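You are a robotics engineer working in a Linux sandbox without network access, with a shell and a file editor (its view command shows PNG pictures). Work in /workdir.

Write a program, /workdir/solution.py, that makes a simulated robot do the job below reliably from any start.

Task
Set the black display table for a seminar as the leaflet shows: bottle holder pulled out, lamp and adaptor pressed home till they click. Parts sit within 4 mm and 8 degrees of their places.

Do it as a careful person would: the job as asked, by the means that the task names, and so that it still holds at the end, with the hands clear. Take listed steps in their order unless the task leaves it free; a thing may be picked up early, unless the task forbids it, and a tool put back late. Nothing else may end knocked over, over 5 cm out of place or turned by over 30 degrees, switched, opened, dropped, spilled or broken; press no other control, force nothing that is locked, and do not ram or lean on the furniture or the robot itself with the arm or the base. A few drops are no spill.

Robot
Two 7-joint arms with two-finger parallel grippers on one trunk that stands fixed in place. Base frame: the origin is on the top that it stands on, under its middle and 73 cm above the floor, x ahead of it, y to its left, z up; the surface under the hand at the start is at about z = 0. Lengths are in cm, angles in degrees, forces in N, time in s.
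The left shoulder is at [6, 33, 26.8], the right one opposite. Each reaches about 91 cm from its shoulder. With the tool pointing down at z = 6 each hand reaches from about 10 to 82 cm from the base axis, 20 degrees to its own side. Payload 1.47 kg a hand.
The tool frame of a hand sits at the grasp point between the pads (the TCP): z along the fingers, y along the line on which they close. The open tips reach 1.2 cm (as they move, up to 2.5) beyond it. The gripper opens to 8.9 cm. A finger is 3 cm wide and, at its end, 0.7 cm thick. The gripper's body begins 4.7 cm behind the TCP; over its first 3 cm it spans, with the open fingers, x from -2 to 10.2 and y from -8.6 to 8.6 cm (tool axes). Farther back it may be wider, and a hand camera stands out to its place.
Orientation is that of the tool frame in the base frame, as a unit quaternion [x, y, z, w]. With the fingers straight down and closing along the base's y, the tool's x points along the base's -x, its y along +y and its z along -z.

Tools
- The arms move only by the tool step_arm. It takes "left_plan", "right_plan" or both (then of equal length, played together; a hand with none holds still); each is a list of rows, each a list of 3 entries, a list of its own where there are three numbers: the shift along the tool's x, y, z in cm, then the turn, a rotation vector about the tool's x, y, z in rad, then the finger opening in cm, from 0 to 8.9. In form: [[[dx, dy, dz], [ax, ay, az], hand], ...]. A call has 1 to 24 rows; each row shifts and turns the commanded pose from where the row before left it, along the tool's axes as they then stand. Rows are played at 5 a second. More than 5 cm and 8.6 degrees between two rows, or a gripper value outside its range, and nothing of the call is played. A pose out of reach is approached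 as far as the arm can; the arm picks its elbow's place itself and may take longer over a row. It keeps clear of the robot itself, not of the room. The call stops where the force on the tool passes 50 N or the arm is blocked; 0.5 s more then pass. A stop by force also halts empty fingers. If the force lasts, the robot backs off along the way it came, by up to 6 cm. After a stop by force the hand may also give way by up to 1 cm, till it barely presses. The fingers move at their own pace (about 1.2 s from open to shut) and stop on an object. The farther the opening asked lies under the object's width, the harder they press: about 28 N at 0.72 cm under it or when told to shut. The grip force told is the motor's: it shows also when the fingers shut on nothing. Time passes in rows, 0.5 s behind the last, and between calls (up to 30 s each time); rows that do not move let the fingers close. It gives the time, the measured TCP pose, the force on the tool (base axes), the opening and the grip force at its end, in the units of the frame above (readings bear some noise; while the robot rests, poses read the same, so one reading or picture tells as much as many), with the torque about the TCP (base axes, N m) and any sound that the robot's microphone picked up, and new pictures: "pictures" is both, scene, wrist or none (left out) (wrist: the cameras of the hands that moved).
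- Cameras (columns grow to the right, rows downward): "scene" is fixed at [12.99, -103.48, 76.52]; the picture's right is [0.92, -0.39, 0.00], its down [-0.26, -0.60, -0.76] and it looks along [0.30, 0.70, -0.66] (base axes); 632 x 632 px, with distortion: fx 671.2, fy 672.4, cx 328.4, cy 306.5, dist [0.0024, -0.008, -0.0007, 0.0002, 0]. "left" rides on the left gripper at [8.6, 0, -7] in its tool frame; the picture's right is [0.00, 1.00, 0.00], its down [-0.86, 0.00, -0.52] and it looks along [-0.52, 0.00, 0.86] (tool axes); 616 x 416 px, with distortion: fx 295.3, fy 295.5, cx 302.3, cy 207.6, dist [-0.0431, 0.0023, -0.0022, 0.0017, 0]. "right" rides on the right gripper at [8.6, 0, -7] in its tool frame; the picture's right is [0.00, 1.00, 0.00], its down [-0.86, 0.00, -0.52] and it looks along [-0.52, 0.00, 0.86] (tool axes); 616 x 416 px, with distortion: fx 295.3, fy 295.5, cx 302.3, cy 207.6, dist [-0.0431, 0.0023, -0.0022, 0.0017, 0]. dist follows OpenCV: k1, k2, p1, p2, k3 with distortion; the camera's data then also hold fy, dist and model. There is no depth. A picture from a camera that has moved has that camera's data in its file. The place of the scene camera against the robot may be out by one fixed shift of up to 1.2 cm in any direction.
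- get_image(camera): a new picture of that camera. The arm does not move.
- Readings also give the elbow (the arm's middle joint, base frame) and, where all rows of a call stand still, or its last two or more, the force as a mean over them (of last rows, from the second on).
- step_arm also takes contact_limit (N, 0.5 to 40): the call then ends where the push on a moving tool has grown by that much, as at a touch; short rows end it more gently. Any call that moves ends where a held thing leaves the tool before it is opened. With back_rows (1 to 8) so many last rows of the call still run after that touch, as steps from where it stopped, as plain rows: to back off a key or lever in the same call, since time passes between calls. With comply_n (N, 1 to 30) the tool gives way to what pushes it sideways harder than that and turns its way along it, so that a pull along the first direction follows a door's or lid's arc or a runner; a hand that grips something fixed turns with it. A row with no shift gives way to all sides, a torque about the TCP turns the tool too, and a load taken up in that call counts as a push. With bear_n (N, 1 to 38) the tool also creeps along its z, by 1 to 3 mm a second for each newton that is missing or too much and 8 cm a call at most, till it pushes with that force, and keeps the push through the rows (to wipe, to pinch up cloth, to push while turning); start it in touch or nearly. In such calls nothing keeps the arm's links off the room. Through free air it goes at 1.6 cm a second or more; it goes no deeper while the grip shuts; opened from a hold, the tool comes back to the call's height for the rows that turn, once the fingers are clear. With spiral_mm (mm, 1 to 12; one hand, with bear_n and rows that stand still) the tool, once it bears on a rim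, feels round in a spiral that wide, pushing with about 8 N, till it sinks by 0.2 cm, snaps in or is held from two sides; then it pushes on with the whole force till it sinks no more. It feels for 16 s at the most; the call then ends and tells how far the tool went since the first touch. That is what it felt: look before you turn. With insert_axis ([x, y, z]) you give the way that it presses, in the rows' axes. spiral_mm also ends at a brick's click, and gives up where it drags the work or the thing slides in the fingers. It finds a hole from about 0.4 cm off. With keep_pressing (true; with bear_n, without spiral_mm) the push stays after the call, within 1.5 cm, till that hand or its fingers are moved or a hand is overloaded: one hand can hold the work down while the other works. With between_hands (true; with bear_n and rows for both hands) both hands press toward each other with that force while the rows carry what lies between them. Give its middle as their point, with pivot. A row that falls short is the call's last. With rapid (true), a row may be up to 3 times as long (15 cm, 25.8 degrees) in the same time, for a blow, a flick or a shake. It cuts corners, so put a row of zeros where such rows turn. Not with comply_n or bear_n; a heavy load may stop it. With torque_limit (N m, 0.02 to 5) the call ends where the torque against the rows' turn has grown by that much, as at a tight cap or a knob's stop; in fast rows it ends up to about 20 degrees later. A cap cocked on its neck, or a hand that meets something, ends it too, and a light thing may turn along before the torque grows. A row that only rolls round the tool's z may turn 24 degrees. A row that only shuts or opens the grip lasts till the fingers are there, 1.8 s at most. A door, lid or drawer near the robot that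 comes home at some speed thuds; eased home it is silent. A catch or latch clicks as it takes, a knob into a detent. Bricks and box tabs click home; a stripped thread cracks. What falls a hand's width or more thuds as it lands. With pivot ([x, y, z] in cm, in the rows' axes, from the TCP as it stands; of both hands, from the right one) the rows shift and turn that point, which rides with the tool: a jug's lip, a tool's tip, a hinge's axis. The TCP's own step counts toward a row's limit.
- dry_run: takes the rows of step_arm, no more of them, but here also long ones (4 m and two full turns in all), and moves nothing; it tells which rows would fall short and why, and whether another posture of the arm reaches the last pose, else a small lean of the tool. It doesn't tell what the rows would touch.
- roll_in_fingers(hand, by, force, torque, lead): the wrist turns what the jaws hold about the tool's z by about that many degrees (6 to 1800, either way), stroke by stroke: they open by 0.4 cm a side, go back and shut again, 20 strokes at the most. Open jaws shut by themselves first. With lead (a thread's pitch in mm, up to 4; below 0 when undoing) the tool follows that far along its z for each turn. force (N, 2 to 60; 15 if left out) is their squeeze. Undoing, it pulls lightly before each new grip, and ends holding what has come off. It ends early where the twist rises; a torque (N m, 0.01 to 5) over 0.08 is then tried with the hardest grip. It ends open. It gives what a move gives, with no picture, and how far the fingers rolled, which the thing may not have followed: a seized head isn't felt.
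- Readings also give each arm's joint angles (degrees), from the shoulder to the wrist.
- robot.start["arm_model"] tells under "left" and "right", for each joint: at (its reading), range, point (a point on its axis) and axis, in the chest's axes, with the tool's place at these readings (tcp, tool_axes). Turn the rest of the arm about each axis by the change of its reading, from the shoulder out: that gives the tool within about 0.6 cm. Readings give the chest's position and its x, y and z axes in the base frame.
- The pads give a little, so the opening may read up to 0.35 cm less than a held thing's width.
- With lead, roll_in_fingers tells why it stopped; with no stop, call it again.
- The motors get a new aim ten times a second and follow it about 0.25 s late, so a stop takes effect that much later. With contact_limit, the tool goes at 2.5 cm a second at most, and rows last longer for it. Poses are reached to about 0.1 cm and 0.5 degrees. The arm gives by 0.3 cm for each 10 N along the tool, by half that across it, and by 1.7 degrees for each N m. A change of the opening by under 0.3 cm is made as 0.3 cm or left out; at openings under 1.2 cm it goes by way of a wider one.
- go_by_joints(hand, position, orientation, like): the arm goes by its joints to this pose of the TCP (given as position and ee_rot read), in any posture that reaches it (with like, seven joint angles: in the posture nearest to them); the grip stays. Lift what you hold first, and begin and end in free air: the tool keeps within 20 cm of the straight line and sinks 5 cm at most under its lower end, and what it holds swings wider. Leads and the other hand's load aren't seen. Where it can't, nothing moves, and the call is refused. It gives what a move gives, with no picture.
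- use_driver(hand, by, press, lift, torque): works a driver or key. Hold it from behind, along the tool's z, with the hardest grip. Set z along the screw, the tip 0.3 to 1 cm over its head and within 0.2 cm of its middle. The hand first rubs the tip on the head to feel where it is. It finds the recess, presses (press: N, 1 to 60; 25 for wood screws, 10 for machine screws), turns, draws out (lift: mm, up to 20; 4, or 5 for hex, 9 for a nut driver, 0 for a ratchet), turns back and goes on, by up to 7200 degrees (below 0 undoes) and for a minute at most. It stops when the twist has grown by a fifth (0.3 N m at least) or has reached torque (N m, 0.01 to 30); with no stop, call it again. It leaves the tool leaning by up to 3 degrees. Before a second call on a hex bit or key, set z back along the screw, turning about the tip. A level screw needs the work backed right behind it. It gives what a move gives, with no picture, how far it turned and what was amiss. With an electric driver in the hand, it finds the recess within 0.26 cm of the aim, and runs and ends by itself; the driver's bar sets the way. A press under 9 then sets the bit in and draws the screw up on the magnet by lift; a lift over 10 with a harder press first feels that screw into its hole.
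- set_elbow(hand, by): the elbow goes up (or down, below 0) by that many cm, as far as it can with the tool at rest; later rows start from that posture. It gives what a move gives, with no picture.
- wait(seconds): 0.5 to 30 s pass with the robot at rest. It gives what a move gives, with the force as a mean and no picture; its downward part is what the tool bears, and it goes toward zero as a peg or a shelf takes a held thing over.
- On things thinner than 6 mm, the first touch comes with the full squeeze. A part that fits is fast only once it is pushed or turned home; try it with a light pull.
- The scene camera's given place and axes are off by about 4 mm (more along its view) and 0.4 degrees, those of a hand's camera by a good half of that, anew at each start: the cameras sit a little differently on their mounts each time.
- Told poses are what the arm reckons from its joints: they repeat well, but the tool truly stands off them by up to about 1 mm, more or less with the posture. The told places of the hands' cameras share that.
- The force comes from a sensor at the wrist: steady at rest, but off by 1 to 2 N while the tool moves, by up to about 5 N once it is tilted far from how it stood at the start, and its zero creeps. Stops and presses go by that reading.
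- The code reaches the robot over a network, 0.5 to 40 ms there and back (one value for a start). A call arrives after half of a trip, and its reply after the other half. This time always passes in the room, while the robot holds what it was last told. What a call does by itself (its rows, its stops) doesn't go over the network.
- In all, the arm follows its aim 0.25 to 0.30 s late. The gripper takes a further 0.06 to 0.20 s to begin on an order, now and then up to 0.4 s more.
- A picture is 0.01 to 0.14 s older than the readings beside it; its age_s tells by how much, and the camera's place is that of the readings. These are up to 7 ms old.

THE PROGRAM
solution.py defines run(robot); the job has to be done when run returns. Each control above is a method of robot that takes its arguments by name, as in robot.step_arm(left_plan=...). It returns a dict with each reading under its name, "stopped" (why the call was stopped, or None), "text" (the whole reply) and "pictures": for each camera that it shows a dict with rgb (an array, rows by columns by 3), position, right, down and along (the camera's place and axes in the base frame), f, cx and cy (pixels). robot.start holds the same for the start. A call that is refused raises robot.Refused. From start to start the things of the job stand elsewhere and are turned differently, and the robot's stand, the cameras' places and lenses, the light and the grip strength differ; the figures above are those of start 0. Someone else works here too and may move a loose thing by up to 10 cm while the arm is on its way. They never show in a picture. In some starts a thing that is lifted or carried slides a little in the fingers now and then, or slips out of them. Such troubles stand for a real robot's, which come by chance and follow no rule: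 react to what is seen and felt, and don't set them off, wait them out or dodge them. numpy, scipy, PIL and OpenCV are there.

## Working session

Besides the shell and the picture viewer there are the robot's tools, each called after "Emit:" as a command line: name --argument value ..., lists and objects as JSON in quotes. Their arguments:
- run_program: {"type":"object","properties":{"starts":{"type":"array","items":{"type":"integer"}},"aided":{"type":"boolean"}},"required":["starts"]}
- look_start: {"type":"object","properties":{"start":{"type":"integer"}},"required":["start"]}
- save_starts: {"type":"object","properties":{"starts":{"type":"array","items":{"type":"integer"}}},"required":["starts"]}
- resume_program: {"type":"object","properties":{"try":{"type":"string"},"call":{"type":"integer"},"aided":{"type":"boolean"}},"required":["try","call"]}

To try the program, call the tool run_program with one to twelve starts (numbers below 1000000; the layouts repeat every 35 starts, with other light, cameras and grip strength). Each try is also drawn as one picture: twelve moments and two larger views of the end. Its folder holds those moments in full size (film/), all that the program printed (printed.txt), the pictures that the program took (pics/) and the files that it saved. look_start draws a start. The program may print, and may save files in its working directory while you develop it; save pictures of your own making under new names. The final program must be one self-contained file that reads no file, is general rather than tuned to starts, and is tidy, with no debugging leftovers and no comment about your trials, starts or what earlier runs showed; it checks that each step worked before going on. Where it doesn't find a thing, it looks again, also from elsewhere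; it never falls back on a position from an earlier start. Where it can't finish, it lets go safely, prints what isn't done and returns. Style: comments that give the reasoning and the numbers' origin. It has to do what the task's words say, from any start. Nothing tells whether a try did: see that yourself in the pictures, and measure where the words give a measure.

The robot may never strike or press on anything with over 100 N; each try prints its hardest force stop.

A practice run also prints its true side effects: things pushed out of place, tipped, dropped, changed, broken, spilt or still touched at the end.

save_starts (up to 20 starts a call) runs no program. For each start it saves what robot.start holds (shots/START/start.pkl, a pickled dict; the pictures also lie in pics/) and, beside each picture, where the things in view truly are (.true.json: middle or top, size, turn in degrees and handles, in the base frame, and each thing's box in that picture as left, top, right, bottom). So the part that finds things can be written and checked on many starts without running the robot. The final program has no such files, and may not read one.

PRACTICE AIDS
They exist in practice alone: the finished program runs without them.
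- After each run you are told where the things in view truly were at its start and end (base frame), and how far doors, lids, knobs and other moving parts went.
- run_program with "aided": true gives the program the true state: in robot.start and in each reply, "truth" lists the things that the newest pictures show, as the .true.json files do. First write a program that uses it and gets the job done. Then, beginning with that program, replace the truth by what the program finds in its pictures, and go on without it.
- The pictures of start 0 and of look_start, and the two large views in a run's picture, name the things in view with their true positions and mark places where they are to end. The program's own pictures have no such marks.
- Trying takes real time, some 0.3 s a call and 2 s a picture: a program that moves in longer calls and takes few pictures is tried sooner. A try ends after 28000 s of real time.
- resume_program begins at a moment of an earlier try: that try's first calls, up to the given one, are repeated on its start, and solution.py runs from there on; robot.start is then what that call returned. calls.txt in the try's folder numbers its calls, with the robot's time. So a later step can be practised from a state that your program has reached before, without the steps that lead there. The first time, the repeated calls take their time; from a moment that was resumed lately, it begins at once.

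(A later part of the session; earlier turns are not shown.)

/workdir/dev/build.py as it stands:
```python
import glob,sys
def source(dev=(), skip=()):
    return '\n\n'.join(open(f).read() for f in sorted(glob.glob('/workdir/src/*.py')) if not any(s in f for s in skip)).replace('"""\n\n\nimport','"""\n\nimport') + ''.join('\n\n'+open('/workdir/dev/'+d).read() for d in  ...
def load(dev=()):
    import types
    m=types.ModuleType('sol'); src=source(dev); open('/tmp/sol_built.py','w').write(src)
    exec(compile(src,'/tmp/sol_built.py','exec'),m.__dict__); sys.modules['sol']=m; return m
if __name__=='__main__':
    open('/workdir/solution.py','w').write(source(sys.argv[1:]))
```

```bash
cd /workdir; cat dev/mkres.py dev/res.py
```

```text
"""mkres.py run:call ... : dev/res.py restores the scene of that moment and installs the fallen part"""
from nd import *
import base64,zlib
cases={}
for a in sys.argv[1:]:
    run,n=a.split(':'); n=int(n); R=Run(run); note=[x for x in R.notes if x['n']<n][-1]; R.at(n)
    st={k:v for k,v in R.C[0][2].items() if k in('arm_model','chest position','chest axes')}
    stand=next((x['poses'][note['part']] for x in R.notes if x['part']==note['part']),None)
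    cases[round(R.rig.reading['clock'])]=dict(start=st,poses=note['poses'],cams=note['cams'],part=note['part'],stand=stand)
open('/workdir/dev/res.py','w').write('''import base64,zlib
_CASES=_pickle.loads(zlib.decompress(base64.b64decode(%r)))
def run(robot):
    global _R,_job
    c=_CASES[min(_CASES,key=lambda t:abs(t-robot.start['clock']))]
    _R=Recorder(robot); _R.start={**c['start'],**robot.start}; _job=Job(_R); sc=_job.scene
    for n,p in c['poses'].items(): sc.parts[n].pose=p
    for a in sc.arms: a.camera.error,a.camera.gain=c['cams'][a.hand]
    for s in sc.seats.values(): s.clicked=s.part.name!=c['part']
    part=_job.busy=sc.parts[c['part']]
    if part.is_thin: part.stand=c['stand']
    try: say('RESULT',_job.attempt(functools.partial(_job.install,sc.seats[part.name])),sc.seats[part.name].filled)
    except Exception: say(_tb.format_exc()); raise
    finally: _pickle.dump(_notes, open('notes.pkl', 'wb')); say('END', _job.rig.reading.get('clock'), 'cpu', _time.process_time())
_wrap(Job,'drag',lambda r,s,part: say('  DRAG',part.name,r))
'''%base64.b64encode(zlib.compress(pickle.dumps(cases))))
print(list(cases))
import base64,zlib
_CASES=_pickle.loads(zlib.decompress(base64.b64decode(b'eJzlnHk8Fe3//6WICqmkItmTiiLZ5xpLphKiREl1cDhkd2RJhRZLFKWFsrSLdiltcx2lZCtpUZSkPeVoJS2+c87MlLs7Ovfv4348Pr/H5/zB8b5e18zres91zXXN81xHdL8tefZC/NeKNA0b+77EzySREDYjmJ3GeyvpzmKGsBUDA0K82d4B/mmuaRoYXBP5CDsybDkmRL0w1KjcNHBP7QBm0gBSzwhnhvC0PDlopVQ/5PQbJq/4R/Rvur8W/03HZCaJM4L9FvsFeDB9+Wb7+TI9SdvCDDbfKmooolBk37wWQ1U3LtT4eHEjhk4eVEm8qjDUaX468crAOGK8goXjMHSONqnhMLQH8NrDTBIJZvh7MemWcJiNVHupN3yHHFc6C67RXaK/14rRWs+cP2qdOLQW7UlLuAwM8PZn0y7REfQ50OjfJPRPxWrUxUUR8ppiqMktfogsnsjP5xgMNbajEmrcSqhMg8hiS1deHVMMlRpA1Tbm/R24V6BiTJOMwg/0JZlMHZyZ1I8R7v2jT/29V8DWLo0A9YMrxi3KksPA685tquw5G//aRlhyYsvLR8cSMVAwp+3aveFxGORGydXZj7xG1n5q4zNcwW4ZBp7XjHn3ZEMiBvNK+Qckaz/7lGYVEnOX0A3iHec4BqqsBuyfpb2aqp21+onakWdE7W2fxvs8v41BB5Hzffb4a5PFugc1JznqMDDgOGv7YtFPaV37s2iIr7cHOXISyBczqS/bPZDsyxiVFPiBvkT9jwzjvSUGAjsgwHdx11FH5wODFvQJqTOTjfgR/aGj/JDFtEs6+jO/zFBiVHh7sfgDjSXF75NzKtYS3eI1xtFKJ8cU/PpjTJwlvcIGXr9RKCJG2Qjq2jpXk0dkSf93jy/WqF9HFqfnkdVN8RBd/gvjGHryX8TIMufdlS6RxTL88bQQ4yAsKkGm+/k6alzW8ocMxpltyb/8RLE8v4JAxRoYr6tMxzgOqlSxLnkWonkq3Q4q8JdBxfXXOl6iU46Bq+K3tozQTP9lUB1kjr95iTEUA9Vbz20vbYrFQMsD7VHZeBhVmxoNoGT29OGtohswEE3qyOJLX2QKQ14VYLCFdw6nXAxe01AdGN4Xo2pviRFVfaBN1E69YWtcNRWDo6Y2NctbTCTPTf2BAU3qzc/uyprQZTSxtLrJhjTZO5msSb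+On5/J6HrGv6Xox6n/aCg0NJR3xw4hxip/smUz3HyZaUnD/UP9AiO0FrsHBDO1/EJ92d6M4GBGRFrSoMXBTPcA/xB2cKg7O21zWpIIX5mW1N/fg5RsTrMWWptm0cctLS7NIU3Duo91P+t+69JYC5NEPNgRgUxeJWFPg7SEeLK8b1IfkzRbW9uZncSL/8NaiJ3mlmARrfIoDHzv5ILDy7KsT010BGf6PW7N9IzHz54/Wc7OMkW/j97Ji0MlSrf//qZhG7LjkXnXi5Pf9J/KsRlcvf6ifzxikPlxV8S2ePzWd97RuUDTbZz/8Lj9uFCPr1aQRthI6u/LZHj6MtlpLBfWIl7LWEv+2i4W4XTu3kubHrRwwfYN+uGxSccgR3jO2drk+YjjtOvbYt9YoZuT+XEgQemibN6e8wuKQYyuG9w3nqbPCb8vs/GcOQNfc1lR10g3Bj/RSTolbBiJeW8TzKmEWwCb7ctUZAX4ejCDe/TbXWYXZi2eFbe3+8yOcHyadyBYotvM9s8KSn73qlowv4P8GMFLmcGKbgGMYI8e7fo8HZMJ2XdhxYeUm3ab3gD6QEYK8Ztko6ejVBzSOro8Z3D4mjEtY9HubFTxFl+VX8Hvy3+168Fc5u3OVHTzDXBf2qNdV4uLbWYdXDBXb2xemeaeH3Zs3Q/rrrwKUCoOaB1dHiZ+er6qhg2nOxvk73YB7TI8GIHsgGDFYGIJ3KNdR8lVcqWrmXC/VmhJeycXmh3IMbS7HIfX6trZgFp99BAZB/2Vovm6sQrnp0YpxCGqt69M2bTLmBM24MjCYK04PCxpyF68MA5/Q3UGn13nZnV2vhfMrngg01+A1IbtwqXNJBPBo5RTT+YQXuPuFCWb5DoD+2n9whzLLNBD5U75X4mUri18WfGtNQG4bX/wOul4Dox941RS7qLF2btCP7rgSA64uNvikkHgYnC2pjxn9xcuMEvu6C/dKIcKllpP72DisYLsvj3aVXDePFTULg4s/DRgSDhhV2rNtHXajClwb+vk5MzLFuinAy4vvYlUtXNDjjBs40AfoPNshak/4Fa0f7l9YhLn3EhsY6qeP7Q+n/Y2X0kfVjPUd74l9FWRp4eJXVEXzK5ECO+O7SGIX02uLFckeT04pbpBBSX8Nu3YuHWEkhN8NqTtXHu5BXr9ptlpbeL8i56veFebsB6kKSfk958ZBC752adLi4zn3Hs7gF2kFwRzrarjD0k6w6nnXYyaCf3ugs0+75oF9Nuf6rk9OtU7v2JXFcMFYB35rrcJp7KHjg5hTYkAHrOTDBaJW6L3tBROfiXObJXaEvA+0AVsvDp5dNBgC1Dlqviw/wCUk5NZHVzpaQGZuSVhS3QjgOSW9NZaQt8wJ1c1dYeiYE7FfRl+gbzH0Z4H2HaDstHlxLFHKhndCdkZASfrjGsdXuQLrgw48uBesQVq6mafXHsyAjSyo1RyCZ2r3/cJitbLYdGhGzKBWlac4Q6Dk72W+EK1CdHz+rktBwfvFyaXELrlRYiMpv+4f+KVxWT0fKtFk7gduuwKGG8mp7HAjAvmrykz7iyLx62V8RUSryagH8g43B9P6kRZp8IDhdcgtbqhxzoRK07aoCN7jdhRyJK+KmHfopMQYWomK1m5q/DnPewPXkXJmaxHo415l/N2rnwDqnb75k2+eReu0GoMe3BuFe42Xt1uduFYtHoPPw4SKF3q7n1f7eetRiZewqduFBLiSPcxMny20hcZtHw1w6EjDvegjD6bc3TH9nQBO4Aof7nU89UfQt3lb2qSs0HzIWudNwNj8YxFfhdsCwE6lpoNxCnd/o9X2MscY5FJepaJV79bc7ivhop/dY5BjiRkZo7pjMVdKKMTl08SmqIroFGRQFaAf88JvTjSNzW8jQukGiuT17kcgNWtGRfEwhJwYdabg4frASr6jh8HdZTuygLOOGbkOgR/MG5ctL0tpyxpt9A573hEOEDvUFVmHN5ITQNiYc+svTwF8xma1M+d4RfShZ/05Hh1+7123hley2yZofyoAxmm+NXn1Bg18Gpi6ZwIiSIw72JJoseHDlxDO7ucp1Pzv/K1dYIpaM2R7b93XCy8u2wPOneMGiy0X1AsPNEUri+6eYmnmxvT9Ckt4jIUxPHf/fUl/mASK9wpP1e4LO/frW8HBW0IAk7nVoDX1nH8Y61Lox9me2r1W1OdL/x7asvqd5JRbuCdKxp7db8/AOmRKmKmubBDS6moJMsNWuXsH/SM0O148blDVjEYZLiJ+Fi/LQEvthkIw1R/6PopaWubRjDce8Sr7D6ha31d5LvA+4ZAI/T3rW4g2nRfOhVE7tkG8gfvotpEXNNAHsBjFfBRnn/P959r2tbs3KMVkF0wq2EIwgX1o2R1rr6Mw29wB987VD4BPUrGIWM8qW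syOvp97JR4RGdC7kMLUysOHlePO4fGIphr49ZhW5KQh1QvPKWHnxL0/hNqM1yYhxOEu2OOtByDaTT8MLrOf2DumTkCI+r5iz4A+XhGR/8V5jjtEEUYB1C10WHUwznqvIx88oc3KRaAzqGwCGeJL0nZ/heZozydH3CfZCCoaVcyokaREdS4hc+7MNSE97fGJ7IYJf/AQMcwGn108PuIQMUWERQGHsy/EA4YOoWkA/+UOT799E2pU2sGBp5PM+BOubPrly63b4Rm+iRcEgN7XhV45XwWxyCXxxaDGsjaz788911vsZU4DI+ZLCvDIPvx+ZsL1saTtZ9cKmup+DKc0G14z6OTGLiaOcM+9uBmsvaLPnt4cIaorZH0vO/Rol/O/YM5/trv/8gcf2aHvgYyZM/tmTnS+AP+hTmO+nXU0ePwr2T0x+j8PXP0Ee0jJMTvlvNU+OwY49BQGpZR/BFd7E2ByIN0xN6Ium/MqyaRso8YeZz/4lHmI/3T4n8IH2Vp5GVIAndiDC3swgdlSZKMcRAa05pSbJlfPIq+S81eSN3bDLaRH5EIUixH8U6OgwV115tYSg0xn1E/W/j3AfYLf/yWWHfm4wIMpBdUR60pfPBLJ4+41n9xQI0iBqpleMy6DQMtn8WXnklaSdX+vjD1hq0JBrYarJs/88NbDNisgNNXVWwii7dQwxO+ubfK7dSRFRisFeVx/thfa8eNFx4042x3NPDvuM9HhWwhPbh81Kju+/e0wNPkpyJMn7E/s/KbQfV79PlbENmTs9DQUNa8Lgiyu0UC86/w8PdLq+gcmdZ6HrgqFNt1+vtwe1izV1OozmEBfsAoRb9+rwEKXfhx0IfSqUr4329zTECuDgaJzkIoR2Kl/IYz8guQk89lntTOS8BdqUW3K3Bd9Sp+Xe+gQx9HIrGE2U1B184u+swFULio1XL7XljuW4F9XuKFNNse6pjpPQ0t7sOPg82UbqiU7USVa0ykwXTtFWkRM47YqOCreSYs/M5IzsfGux546096WD3ycmpv0kPacnf5lWG01HzI7j6/u9fglpNsx3eb34L5avVjw6/1IkCkHacjCQwX3wKgFnhviPuLn9Bt19NxRouSp6FUHNI6unxjSsu+Q4aV3Swc/w2GSDu2CcmsaCJysmn6gtjrmaE/HkfQ5j1n7+ShKBUHtI4unz3ezTAbzuZ054T83ZsYkXZ88HPc1u/bzGFeVOpB4mrCu1Mu1V0b6IhvOp3wLfWJDjqMjINJkfF8HYy/Fv09KB4p7nT6HFxhzrF8uGfokuB4fD+zWtOTOxf3pnpFVq5SiZDQh94iibTdjYqM24PnTwbzpVvOPiDs+i90PCzjEQYzp0qF11mYoZXfGWVtX7hAQT7SzmWYKdj2BPsaIZUDrROXFZhJGHKajqy6fkEqB+hdZJj6O4fB2lXHSm8TercM9FTkg96EibTjqDcPxD+azYKcrLWavARXz2qv+nBlIpzT+rlFiHD85ukG5zdEwry8gyIuzZgFNzduiZN4GQhiHNrXCGcacQqbDM+bvQyEq5/GmPjZTYSvt18c0kLoh3/aUmp4tVd5Im05Zofl/c9PrCDzVajaN8Ky8gr5Y8OinOF9dDv7k7kZOkZ5iVYHYeHt5OWJnKtW8GGm9hTlQDfoetWwqcFOn+PjpXjinZ8buDcoCebGOsNIlwPOPBpdM7fE0L+jl5Aibdb3wCPDb9KN4ERf5vTBh5rhxMhJ39OX6iDNyJf5hUF6qDEZB9qUTrZvUPlnjThkufBSu4ibwzj64Iy4vP0avKnvhzXqlsvwCKoD6w7ccHdren/BzP6ZKtJ2N+zS8vCyLQB6ZjPK8ol7mrr6kKsR8ha4n9MqBaXHGErF4WZKF23nXOxhbIaw5a/AkQv7chTVgtUrs80Ra0W/qPpiM6STsmsatphYCqj8E7s9gUXa7rD6sBxk0E3wonVXRUlSCxyhve9b1GFLPKDI7ZllwmTUmoyD5DpS9wXXuf50cCKSlKPhOXPwLM6ORQp2A6Lj8aqcPgaFX4LwefQ8h3aw+/USW6S9Jh1wc2hqeQPUxqxyL825A29FiM3z/BCIXHDwtfJ1UEYdR/Pj4Px+UjdQ8bje4MGpSFb2FKFb2ZM5n1tmt1V+X43nmcybmPI6Ca+gOMTLzITx6b2EF2mv06gJQE2VnCjQFJHtc3M98efHjjdXHUTRZGqi2B1M6spfto8RFk5ENmtqblQeN5tT0KBlXSDnidRknVuRKp6I21F5XXE2T6SXCCNtdVBRRGkZcegp3BlcdfYKeOmkfNxGeU88XW1rwsN8FDWVnMmLg42nSV2D8s1ZjMvrEIkJGY/l5tlzOvBLty6wmYhZ+5Uyr+vr8DDKqjRrwFyBISPr+h/5Iu03cLa1Ppc4vsyx2a0P9Q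NBuHR9+PVSc/jFfuGrkx8PQRmVs/3e6gdCuwrZJJ7u6BOJqDvV8nCOxP6poe1XwTpGm9KYEnNQm3pMY6j3aPDCNW0vz29MycxP1Tsa/nXEmGGZACYUxAPz6hTBECPd8KMiMyQ/EUZn+yqIlmxggF3yUeLs0W5wQox/2k7bCxBfuVZz/g4GfP1Zxv89oUvjzE7INvGET6LUEjadKQUJOnUxhtJuIAWR0U+x8gTnosLUeLqRa99tFUHu/7833KeMb3BQtch+oFaVD8qGFtKgkfXWJ5UoZL37Q9vqvFQWVL9/CCrcWWnfzzTDGL0Xoq5nRiMb5coU5kXooSgZByilC2jZP8B1YgLyZP2Z8x6Xh3HSt3aMsm5ZiwengMbi8+E4g+qEe40uCnyXD7XR6NcjY4ym5P8/MEZHPRJqcdCl1NarGf3JB3x0kT3/UR/jGDRQW/Xmki3DOAxpftH/JGMcQgEQdDq9vcogi58fsliJAiAopkW9MQohQRe/2JzKN2pAmzfJ5ydeoGLLzxSE0l1LbUfVaSf3G/1Dxsh9aOyxQP4QBk73PXr6pdTnv7YR5PK4I+MpBh/xwIaRJgZf8frghH1kcdOOfY/ntF3HwLMleR4X2w0wWJdxa4JJ1huywz4XmaMuW4xj4GlpxP7CgVIYKL6wT3pn4zKKb3ZqTX9xQAEDz035iAQDM7tyCIqmYFDznzJGyw5qtOnGUZdIqplMXo+M0apVNLnobOmPM5M26OjvcQjNfH6LQ7oyRi4NaSzpXcIaFEbmCNGc2LWI2o9Z94gccagDPRgZ+0l45vP2v58xdvQWYwTv6Q2O5il8xEqMgp1dGCP9KQgHbaNwvymny8HRaeTY4GjQrTSOFrzYwoBCkPLUdUIn/2CMfYUFZYzwSYPQjdOy8zHwwnxBi/uYxF83DrcxvyXWncXgRXFhnpIYkUj+1EipVKp2X6v7ru7xRO12/ZO7dXdiYFUiT1hDMf4XCO+oGHiM2u7NLXbEYI0sb4hlUrUHu9nUvM0jar9JZQUfU8KARVd67sLboNx/8c+tu10Y4yDhvzJGSWGq+1rQ88RoOmuiJHVk+gwW/g1j/DFpUWfrZiqDgjrrXcYoV7z4MI9t1YZ75td7OoBTw5VtYlY44Jr3apYf2GeKTkT4cbiSQ+pu2ahoDTdOQDTNAp+9bu6EA9bFP0o47YCkxB4UXmqUgC+hlhGnlbe8aTu5upcYIyLMX/Mcbj2olPuOCxbnuzxr0zsMHxUYBh+w90HOj10yKp7on955/Dg4Tukq7B00LMa7I+YX8hHpFGHOq6epqfsXLcXPeumUNOxm4NyfjPFYcUlMrzJGyvIw2yzPB7xl1VKHZyAuDJy64x+7woaF2x4PvH7i3RR0nyU/DlfYkLrp4YXbZTwSEOPYatW7tpNQ85Hm4EITC+GOruUOcEn48bg45uHwxV5e13uTMVKOb1w/k3HLbCeM6bOH8ejrTyJ3XUZ/pKOTOUrFIa2jy3eYDJdJSTZFu3PyLzBGyjFnspNVfgcXMG1NDtwK2/3DUdi4JN/aOlOUigNaR5f3D361aLySBac7J+TvXmWMlOP2sZHKzXODwFLlEsM3nVzo6h5wY0cmik9BHjdL1Omjd5T4ceCoROocVRNe3PaJR8rz4kN8lihwWlTqMw54x+MfpWqLL1ma40upXrFR8tyj3mSMlN2m4xKIZLAMXCuPDv1C2FU57bA19wIDZmCjFotfsUCN3BoOVhJd5ZFQdN047BMOTOz0BmTvhIfeJ807MnMoqh2gf1o4eyfwKhB6e5jDgJ3h6/FSQv9C8oubWF2vMkbKsRkUu69YhED9pOlG7oTjw4pj9epFEuAGufj80xwLdHPf/iHviIRNTrFdOagMhd/DZQ92qvkBZP14hYbF4uiQ+BedKTp+cPbLq8Wt/RLg9shIrXm8YfzYqrhfWe8yRspyP2t9OZsIK5gYCxZPICyfXn4D+EglA6nldrOsz1ugXkVDbXZ+J57ih+auDhC1g5Vuu0RTb2+Cm27fd3JYOArdUXticMbdTUBNvI9CYv9kcFJGdUj5Ny54rr1pOFvQbZZ/ZIyU2dvpyhLCn4LAzvSv++q/c6H/m5ESi1elEHmu6VgwyBJ1GWlntIaHNDTzK8xsgsDZoQ5TX61aA2wsnC0rMQ2Oyfwbb6Nd1kDffkfLcxJTYLlby/l1ROM2vB0z/rmgZEkAxkjZZX2pibxM2JEUHbF8BSsKhOdHbcm94AnsH7sce0vklulx+dWnZVHQsXbplALeJ0K49NoaNhtobRmC7LYx4Lggfd5VsT3hYfX1Gc/j2RAu/3CJd7d+twtLVGP32uZF2i7+jS1eMzsMPN1XB7YQWVn6YGZehtImeLn1yI4Xpy3QVZPNIrV541DqRUgLEg5uvf22wW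lqIujTpuY8Hdfh3D5/ql7JNxF4nAFmAyU3gdtD9P0GEsfp02Ch3iyqJ5jdPzFGyutCky2wgkhF/GurzYm3vABzc522mXMk7PQ7E+PGMkTd25gwwZ4FxRKN1+wkdBJXr/nDzlg4e0Vdg4/cJHQzO85yj3EkMP9cLb1HfDWIOrN5SSQPQvk9mS8nKSC+/RNjpNcPqOOsXGICOJE5OTXIeTd839dK8qpTMCg7/Dh7+nwTVJY1gVtDTBRFT/rkijRxQYf+NgfTOwXwQ/FRVVV5cw423b9yYKYLDFw5aP3qBwWg3GWO14znxHpE9aaX7PjeYYyU1euqlWWpn4kbjtyJAx7T98IgTvjNZceYeHn72PF7XQAqJs+Pg1pKFyK/21f7pD3S7/CGx4GjLDnuki8KHB2YSEh0sFwSaw7eTs0QJzKq5vQqY6T8wopSW976cLv+HAMh9/Hg2xEMVsbNhdvPyjk11kcBVREjeEF2AoxWtUp5TejCC2PDG3cGwemT4hWM1G8BVzGzlC+r54IPIta7x2YGAYWXI9teEbp78u9Vctxq/oMNfYIxxhUi3kDyZjgorV8rIGOkGm5vqLySB023HjYst7T1BHV9tl7V3esFYv03n2TV7IXrnEcMnOzuCXdZ3c3m7XisxseN2OroCxoqH+hYpELQMWPKVo8UL4gO0t8v7ekL1Xe3F/EaPvIo3JasXPkfMMYTfIODjpqnAw2nbHCs4kAXxpgp3BNjpNqmJKQhc4PoXNHHDqjufrwHztCuXP/c1BtX2zfF0HMhQEec5MdBVedYvm6eiGNIHrYaGaWslq6jbslZenmt/CgjT6Q4oVnoROxqPJ3qhGduVAjeCa3zekSMIIvaKdMFMfJXmlX/fYjRmqIxnOkMCigCU+rbu0v0qSJ9mns57aOezt22ko+X/4OIkTOKvqYzaJClS7IisliEhn8zRlI4cOqxLl+dNk6jtieaZVCHQdW7fP/zD8VmwvwNkxgKZlFbsKYmkR3rHyLGV8ZVernOERhomsPfavgL46mn9h/Cx2eSVmqoDsTgU3LnFFncOI7PDjHwYg+PJl7E4N0uWzVhs771lQPcLEJ3SGyy+ssIDJ44uHlgY8NNqnbhQKmx5yZhoHnmh9a7ltUYWNoFQ4CgnY2hn74pY3C5WIZwqJqV4IgRpQEsoL96q0Bt8uwJMQJv+iut1JlJGz+iP3SR2fiyqycNyTbSLgHtshvEeJdmNCb0N+lH0wxanb7WTtYkUIRtdN+Z00ReZw6D7GNMnzrh/3rE+Fi4t7YxKueSzJUD6A3UplLkRzT8Yk16G6MxjWRN3Lv++wF9ikAOpxmuKfWPKwQpxpTJ1MPn9D8vmCJL7nJk+rwWHDE28MGiOAZeTzDJeg2P/zLALsgFhW5Q2oqBo7xtiPP8MMA9p/163u1qChLStV8czs923GGKgXSSKlIbgflf0XbGwBNlFu9b2hgs5X9iIEbVjpRK2XoundBtS7Z7aOzxpwmjC2L8+AtibKO779/TMiyQ2mH7uSfE+JdT/+Op7N9CjKdLZSfe5H1ib9vRdrI0EnKTZ59UsfPDKwqUgOQOA7TBhB8HhyjdHhWxcyvjQnAR+fiz2aZiqPgx73ULUvyQseqjxt33D0HqqFXE7X0G314+zuolxDi2L3/Jc9Y/3HBlMxfA+ieDTEedgGljYrcbtzGRQ96+VZ0609C6On4c5FO604OCj594EYK8Xl4+ybfuAZjkFdn08QwLlx4xA4yRCcEbfyJGdsI6Ac0KiBgpy93ld63Nlh1OUd3ntw965b4uQ6/b/F47EFapqHQYEciyYIiRcpz+dKrcNu3jYMUJwy9r3vwEctzod2sKHiIoFYe0ji63ZeeJZt80Q7tz8i8gRsqxSP9ydd+PXMBklmVvEc77sSpXPTNqwuNT5igVB7SOLk/0fZrhegfhdOeE/N2riJFyvPdy6HbWu2ioO0VMt6iTC2cGLHsn6cDClXee699Uq4MqknGQdoHUxTS9H9g6LhQPmNdPOcujH2cDw0rsu1QoYr0qqCA2n4XTvWI85gq/994Xomm7EvKMM/s23IduEqmzLPe8hiJHWkYqxLngXhLQUOmLGqpHxkGOHKnTNa7Q2r06Gr/yfqdTP3wEZ9meAdOKoyIRyegZT5c9ZeNnKbvIe4Oc7el9UMESLBBipBxn+234yDvD9KXqKUF14+Cxyv0KF9EAvNF9dLDTYiPUzlmVFwc7KZ3j9nIj7rdAXOHZIcWMaSgqdWnbkgjzAGTU4GI9tW+BSAPl+PN1lQeenvKCORYQMdJJziqN4u2UlG/YVml0IRC+3z4peHS6B663pVVWv90Qranmx0FbJqlzXTtDaGoaG/8mZbT8vYUF2tlvjKtSiQeStMNsiUcC+4flM+ud2gW2/EfESJ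m9NQ0XuqmaBl/nHtH2+c6FyjOPqujd9sXjAyXnBvSdhD4l46DKjNSJtaxM8awKwv23dZarflZBH41BBjevDkKM5XdYycT54Q/pDmwPGOm9uI2RsjvXNfbwpuATIETFvLngFRcceWYK9sPlSK3okaYPd8zQZDIODRaTOr1zj7fvqg/El90+UigchaIZMxpn21YH4/WN2w5PXhaJ45Td8FW9u42Rslu768qy5ClcKHx50g6/+ZXgSmb15OmFIbjLixWTmy0HozYl/Dh8ROkyNg2ZUdMQjDcsFA99fkObU9rscP4FMwyPzO7oc2+IL36Dshup6n3xc5d93D3a/RNipLyq+3pfSy3ngl1P+xvdmnQBbrztYlIn74bfXHz20adxiugUMg5UKZ1Q35i24lAvfPjF+PNSiBa6as6zzb75HshZaefO+6ZM5B3l1TD8RnyvbWOkvN4RJScAJ19yohCZOyZmYGc4HpjyPNQ31xxFqImigNINmNChXl8Xg4srCtvmrTbhNBwLPD2pNBK5KJ7p4KMTgyRQXgc6tr/W6aVtjJRVD+9p12Xf8z7SNWm7dvYQbHpl2LF6ewh+75FN0/zL5uimmfw4YFC6qbMs7u5CQ/F1C5+ExKehHLuLA9c+K2YjLp7j61MV2EgFZVVjZYisZ28iRsrvysC7UfOJ4988eH9BYVIceG8ydliDfCg4lqxhlXWnBNrJrHr7OCsOLroodsGS0H2o2OfH2rcczFs1/7woez2YXHT0jFAFGzrohj7RerwcHh17YdFJ3neQD0rdLgzb868jxv2m/mDt9WBQabBaQMRINXyT3ZhdHwijD49fL27J9wLszU+MGx7OB6IFimKnQg+BB3Khd2pyvOCDk63xPMToHODMPOG9FFq8ajU7k1cBWjzu6SwUWwA9Sj5qyS1ZCoat272X9w84JvjLZz17Uv4fIMYdfIODJFYmAdaUTWBB1Y4uiNG2b0+IkWrbhPATZmL37sN4leqajJTX0NkpYbiP2QL8g2/hBv+p6mgkGQftYaTu9sJ20b4JxPzue1Duq80Izj49r9kJuD/yaVrU+FHG/vhjqhPWaqVkCzrvh4Zq/R/BpadS')))
def run(robot):
    global _R,_job
    c=_CASES[min(_CASES,key=lambda t:abs(t-robot.start['clock']))]
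    _R=Recorder(robot); _R.start={**c['start'],**robot.start}; _job=Job(_R); sc=_job.scene
    for n,p in c['poses'].items(): sc.parts[n].pose=p
    for a in sc.arms: a.camera.error,a.camera.gain=c['cams'][a.hand]
    for s in sc.seats.values(): s.clicked=s.part.name!=c['part']
    part=_job.busy=sc.parts[c['part']]
    if part.is_thin: part.stand=c['stand']
    try: say('RESULT',_job.attempt(functools.partial(_job.install,sc.seats[part.name])),sc.seats[part.name].filled)
    except Exception: say(_tb.format_exc()); raise
    finally: _pickle.dump(_notes, open('notes.pkl', 'wb')); say('END', _job.rig.reading.get('clock'), 'cpu', _time.process_time())
_wrap(Job,'drag',lambda r,s,part: say('  DRAG',part.name,r))
```

```bash
cd /workdir/dev; export OMP_NUM_THREADS=1 OPENBLAS_NUM_THREADS=1; python3 mkres.py 027_start333:148 && python3 build.py rec.py spy.py res.py
```

```text
[254]
```

Emit:
resume_program --try "027_start333" --call 148 --aided true

```text
start 333: the program ran to its end; ended at 524 s after 156 calls; force stops 0; side effects: none; picture: runs/031_start333/film.png
truly, at the start (base frame, cm): small bottle middle [9.9, 3.0, 8.3], turned -22.0 degrees; display tablet middle [32.2, -54.8, 8.1], turned -7.0 degrees; phone middle [31.7, -59.5, 8.2], turned -7.0 degrees; board marker middle [39.7, 22.9, 7.1], turned -101.0 degrees; board marker middle [38.6, 17.0, 7.1], turned -101.0 degrees; pen block middle [19.2, -36.1, 2.2], turned 124.0 degrees; lamp post middle [47.6, 15.1, 9.7], turned -101.0 degrees; lamp head middle [18.1, -47.8, 1.0], turned 3.0 degrees; mains adaptor middle [11.9, -8.2, 3.0], turned 71.0 degrees; leaflet middle [55.7, -19.1, 20.0], turned -84.0 degrees; display table bottle holder middle [35.5, -3.6, 5.0],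 slid to 0.0 (shut 0.0, open 8.6); marker board middle [43.7, 18.9, 1.8], turned -101.0 degrees; adaptor rest middle [23.9, -27.6, 1.3], turned -90.0 degrees; device block middle [31.9, -57.2, 1.5], turned -97.0 degrees; model table middle [27.2, 28.5, 2.7], turned -90.0 degrees; model star base middle [44.1, 36.9, 2.2], turned -90.0 degrees
truly, at the end (base frame, cm): small bottle middle [9.9, 3.0, 8.3], turned -22.0 degrees; display tablet middle [32.2, -54.8, 8.1], turned -7.0 degrees; phone middle [31.7, -59.5, 8.2], turned -7.0 degrees; board marker middle [39.7, 22.9, 7.1], turned -101.0 degrees; board marker middle [39.5, -16.8, 11.4], turned -24.0 degrees; pen block middle [39.6, -15.1, 6.9], turned 90.0 degrees; lamp post middle [47.6, 15.0, 9.7], turned -101.0 degrees; lamp head middle [18.1, -47.8, 1.0], turned 3.0 degrees; mains adaptor middle [11.9, -8.2, 3.0], turned 71.0 degrees; leaflet middle [55.7, -19.1, 20.0], turned -84.0 degrees; display table bottle holder middle [35.5, -3.6, 5.0], slid to 0.0 (shut 0.0, open 8.6); adaptor rest middle [23.9, -27.6, 1.3], turned -90.0 degrees
truly, parts that move: display table bottle holder slides from 0 (shut) to 86 (open) mm: 0 at the start, 0 to 0 on the way, 0 at the end
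```

```bash
cd /workdir; cut -c1-190 runs/031_start333/log.txt | head -50
```

```text
  15 locate first marker 4 ([14.1, 10.5, 7.4], 'up', [0.0, 1.0, 0.0]) err [-0.02, -0.09, -0.0] yaw 0.0 tilt 90
== first marker 15 272.3 cpu 6.47
  detour first marker None
  dragplan left [14.06, 10.53, 10.53] [0.0, 0.0, -1.0] [-4.1, 11.28, 0.0]
   # 20 step_arm 293.0 stopped in row 7 (left hand): TOUCH
  38 locate first marker 4 ([13.4, 13.3, 7.4], 'up', [0.0, 1.0, 0.0]) err [-0.04, -0.13, -0.0] yaw 0.0 tilt 90
  DRAG first marker True
  DRAG first marker True
  detour first marker None
  dragplan left [13.44, 13.3, 10.53] [0.0, 0.0, -1.0] [-2.74, 7.52, 0.0]
   # 43 step_arm 338.2 stopped in row 7 (left hand): TOUCH
  59 locate first marker 4 ([12.7, 16.4, 7.4], 'up', [0.0, 1.0, 0.0]) err [-0.06, -0.13, -0.0] yaw 0.0 tilt 90
  DRAG first marker True
  DRAG first marker True
  detour first marker None
  dragplan left [12.73, 16.39, 10.53] [0.0, 0.0, -1.0] [-2.0, 3.46, 0.0]
   # 64 step_arm 381.1 stopped in row 7 (left hand): TOUCH
  80 locate first marker 4 ([12.1, 18.0, 7.4], 'up', [0.0, 1.0, 0.0]) err [-0.09, -0.13, -0.0] yaw 0.0 tilt 90
  DRAG first marker True
  DRAG first marker True
  detour first marker (np.float64(7.4), [19.0, 15.0, 0.7])
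  plan first marker right 6.01 width 1.4 tilt 15.0
  96 check first marker True 0.85/102 err [0.01, -0.06, -0.0] yaw 0.0 tilt 90
  99 check first marker True 0.70/100 err [0.05, -0.07, -0.0] yaw 0.0 tilt 90
  104 rest 0.59/74 moved [-0.01, 0.03, 0.0] ang 0.0 err [-0.08, 0.03, 0.02] yaw 0.0 tilt 90
  109 hand 0.63/74 0.62 moved [0.0, 0.0, 0.0] ang 0.0 err [-0.06, 0.07, 0.01] yaw 0.0 tilt 90
      shift [0.0, 0.0, 0.0] 0.00/0
  112 hand 0.69/74 0.67 moved [0.0, 0.0, 0.0] ang 0.0 err [-0.05, 0.07, 0.04] yaw 0.0 tilt 90
      shift [0.0, 0.0, 0.0] 0.00/0
   # 114 step_arm 465.1 stopped in row 4 (right hand): TOUCH
  114 insert True off [-0.02, 0.04, 0.01]
  119 confirm first marker True 0.00/0 off 0.11 0.4 err [-0.0, -0.05, -0.0] yaw 0.0 tilt 90
  plan first marker right 1.41 width 1.4 tilt 0.0
  124 check first marker True 0.91/101 err [0.08, -0.07, -0.0] yaw 0.0 tilt 90
  127 check first marker True 0.87/101 err [0.09, -0.06, -0.0] yaw 0.0 tilt 90
  132 rest 0.78/63 moved [-0.01, 0.05, -0.0] ang 0.0 err [0.09, 0.0, 0.0] yaw 0.0 tilt 90
  138 hand 0.75/59 0.84 moved [-0.15, -0.04, -0.11] ang 1.02 err [-0.02, -0.03, -0.16] yaw 0.0 tilt 2
      shift [0.0, 0.0, 0.0] 0.00/0
  141 hand 0.86/56 0.86 moved [0.0, 0.0, 0.0] ang 0.0 err [0.02, -0.03, -0.11] yaw 0.0 tilt 1
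      shift [0.0, 0.0, 0.0] 0.00/0
   # 143 step_arm 501.3 stopped in row 5 (right hand): TOUCH
  145 hand 0.89/56 0.90 moved [0.0, 0.0, 0.0] ang 0.0 err [-0.0, 0.02, -0.15] yaw 0.0 tilt 1
   # 146 step_arm 503.7 stopped in row 3 (right hand): TOUCH
   # 147 step_arm 509.2 the right tool went since the first touch: [0.03, 0.23, -3.36] | stopped in row 2 (right hand): it sank and bears again, or is held from two sides; the commanded pose
      SPIRAL [39.72, -14.8, 16.31]
  147 insert True off [-0.0, 0.2, 0.01]
  156 confirm first marker True 0.97/65 off 0.04 1.5 err [0.11, -0.19, -0.05] yaw 0.0 tilt 0
RESULT True True
END 523.7 cpu 35.84
```

```bash
cd /workdir; python3 dev/build.py rec.py spy.py; df -h /workdir | tail -1
```

```text
/dev/vda        252G  7.8G   74G  10% /
```

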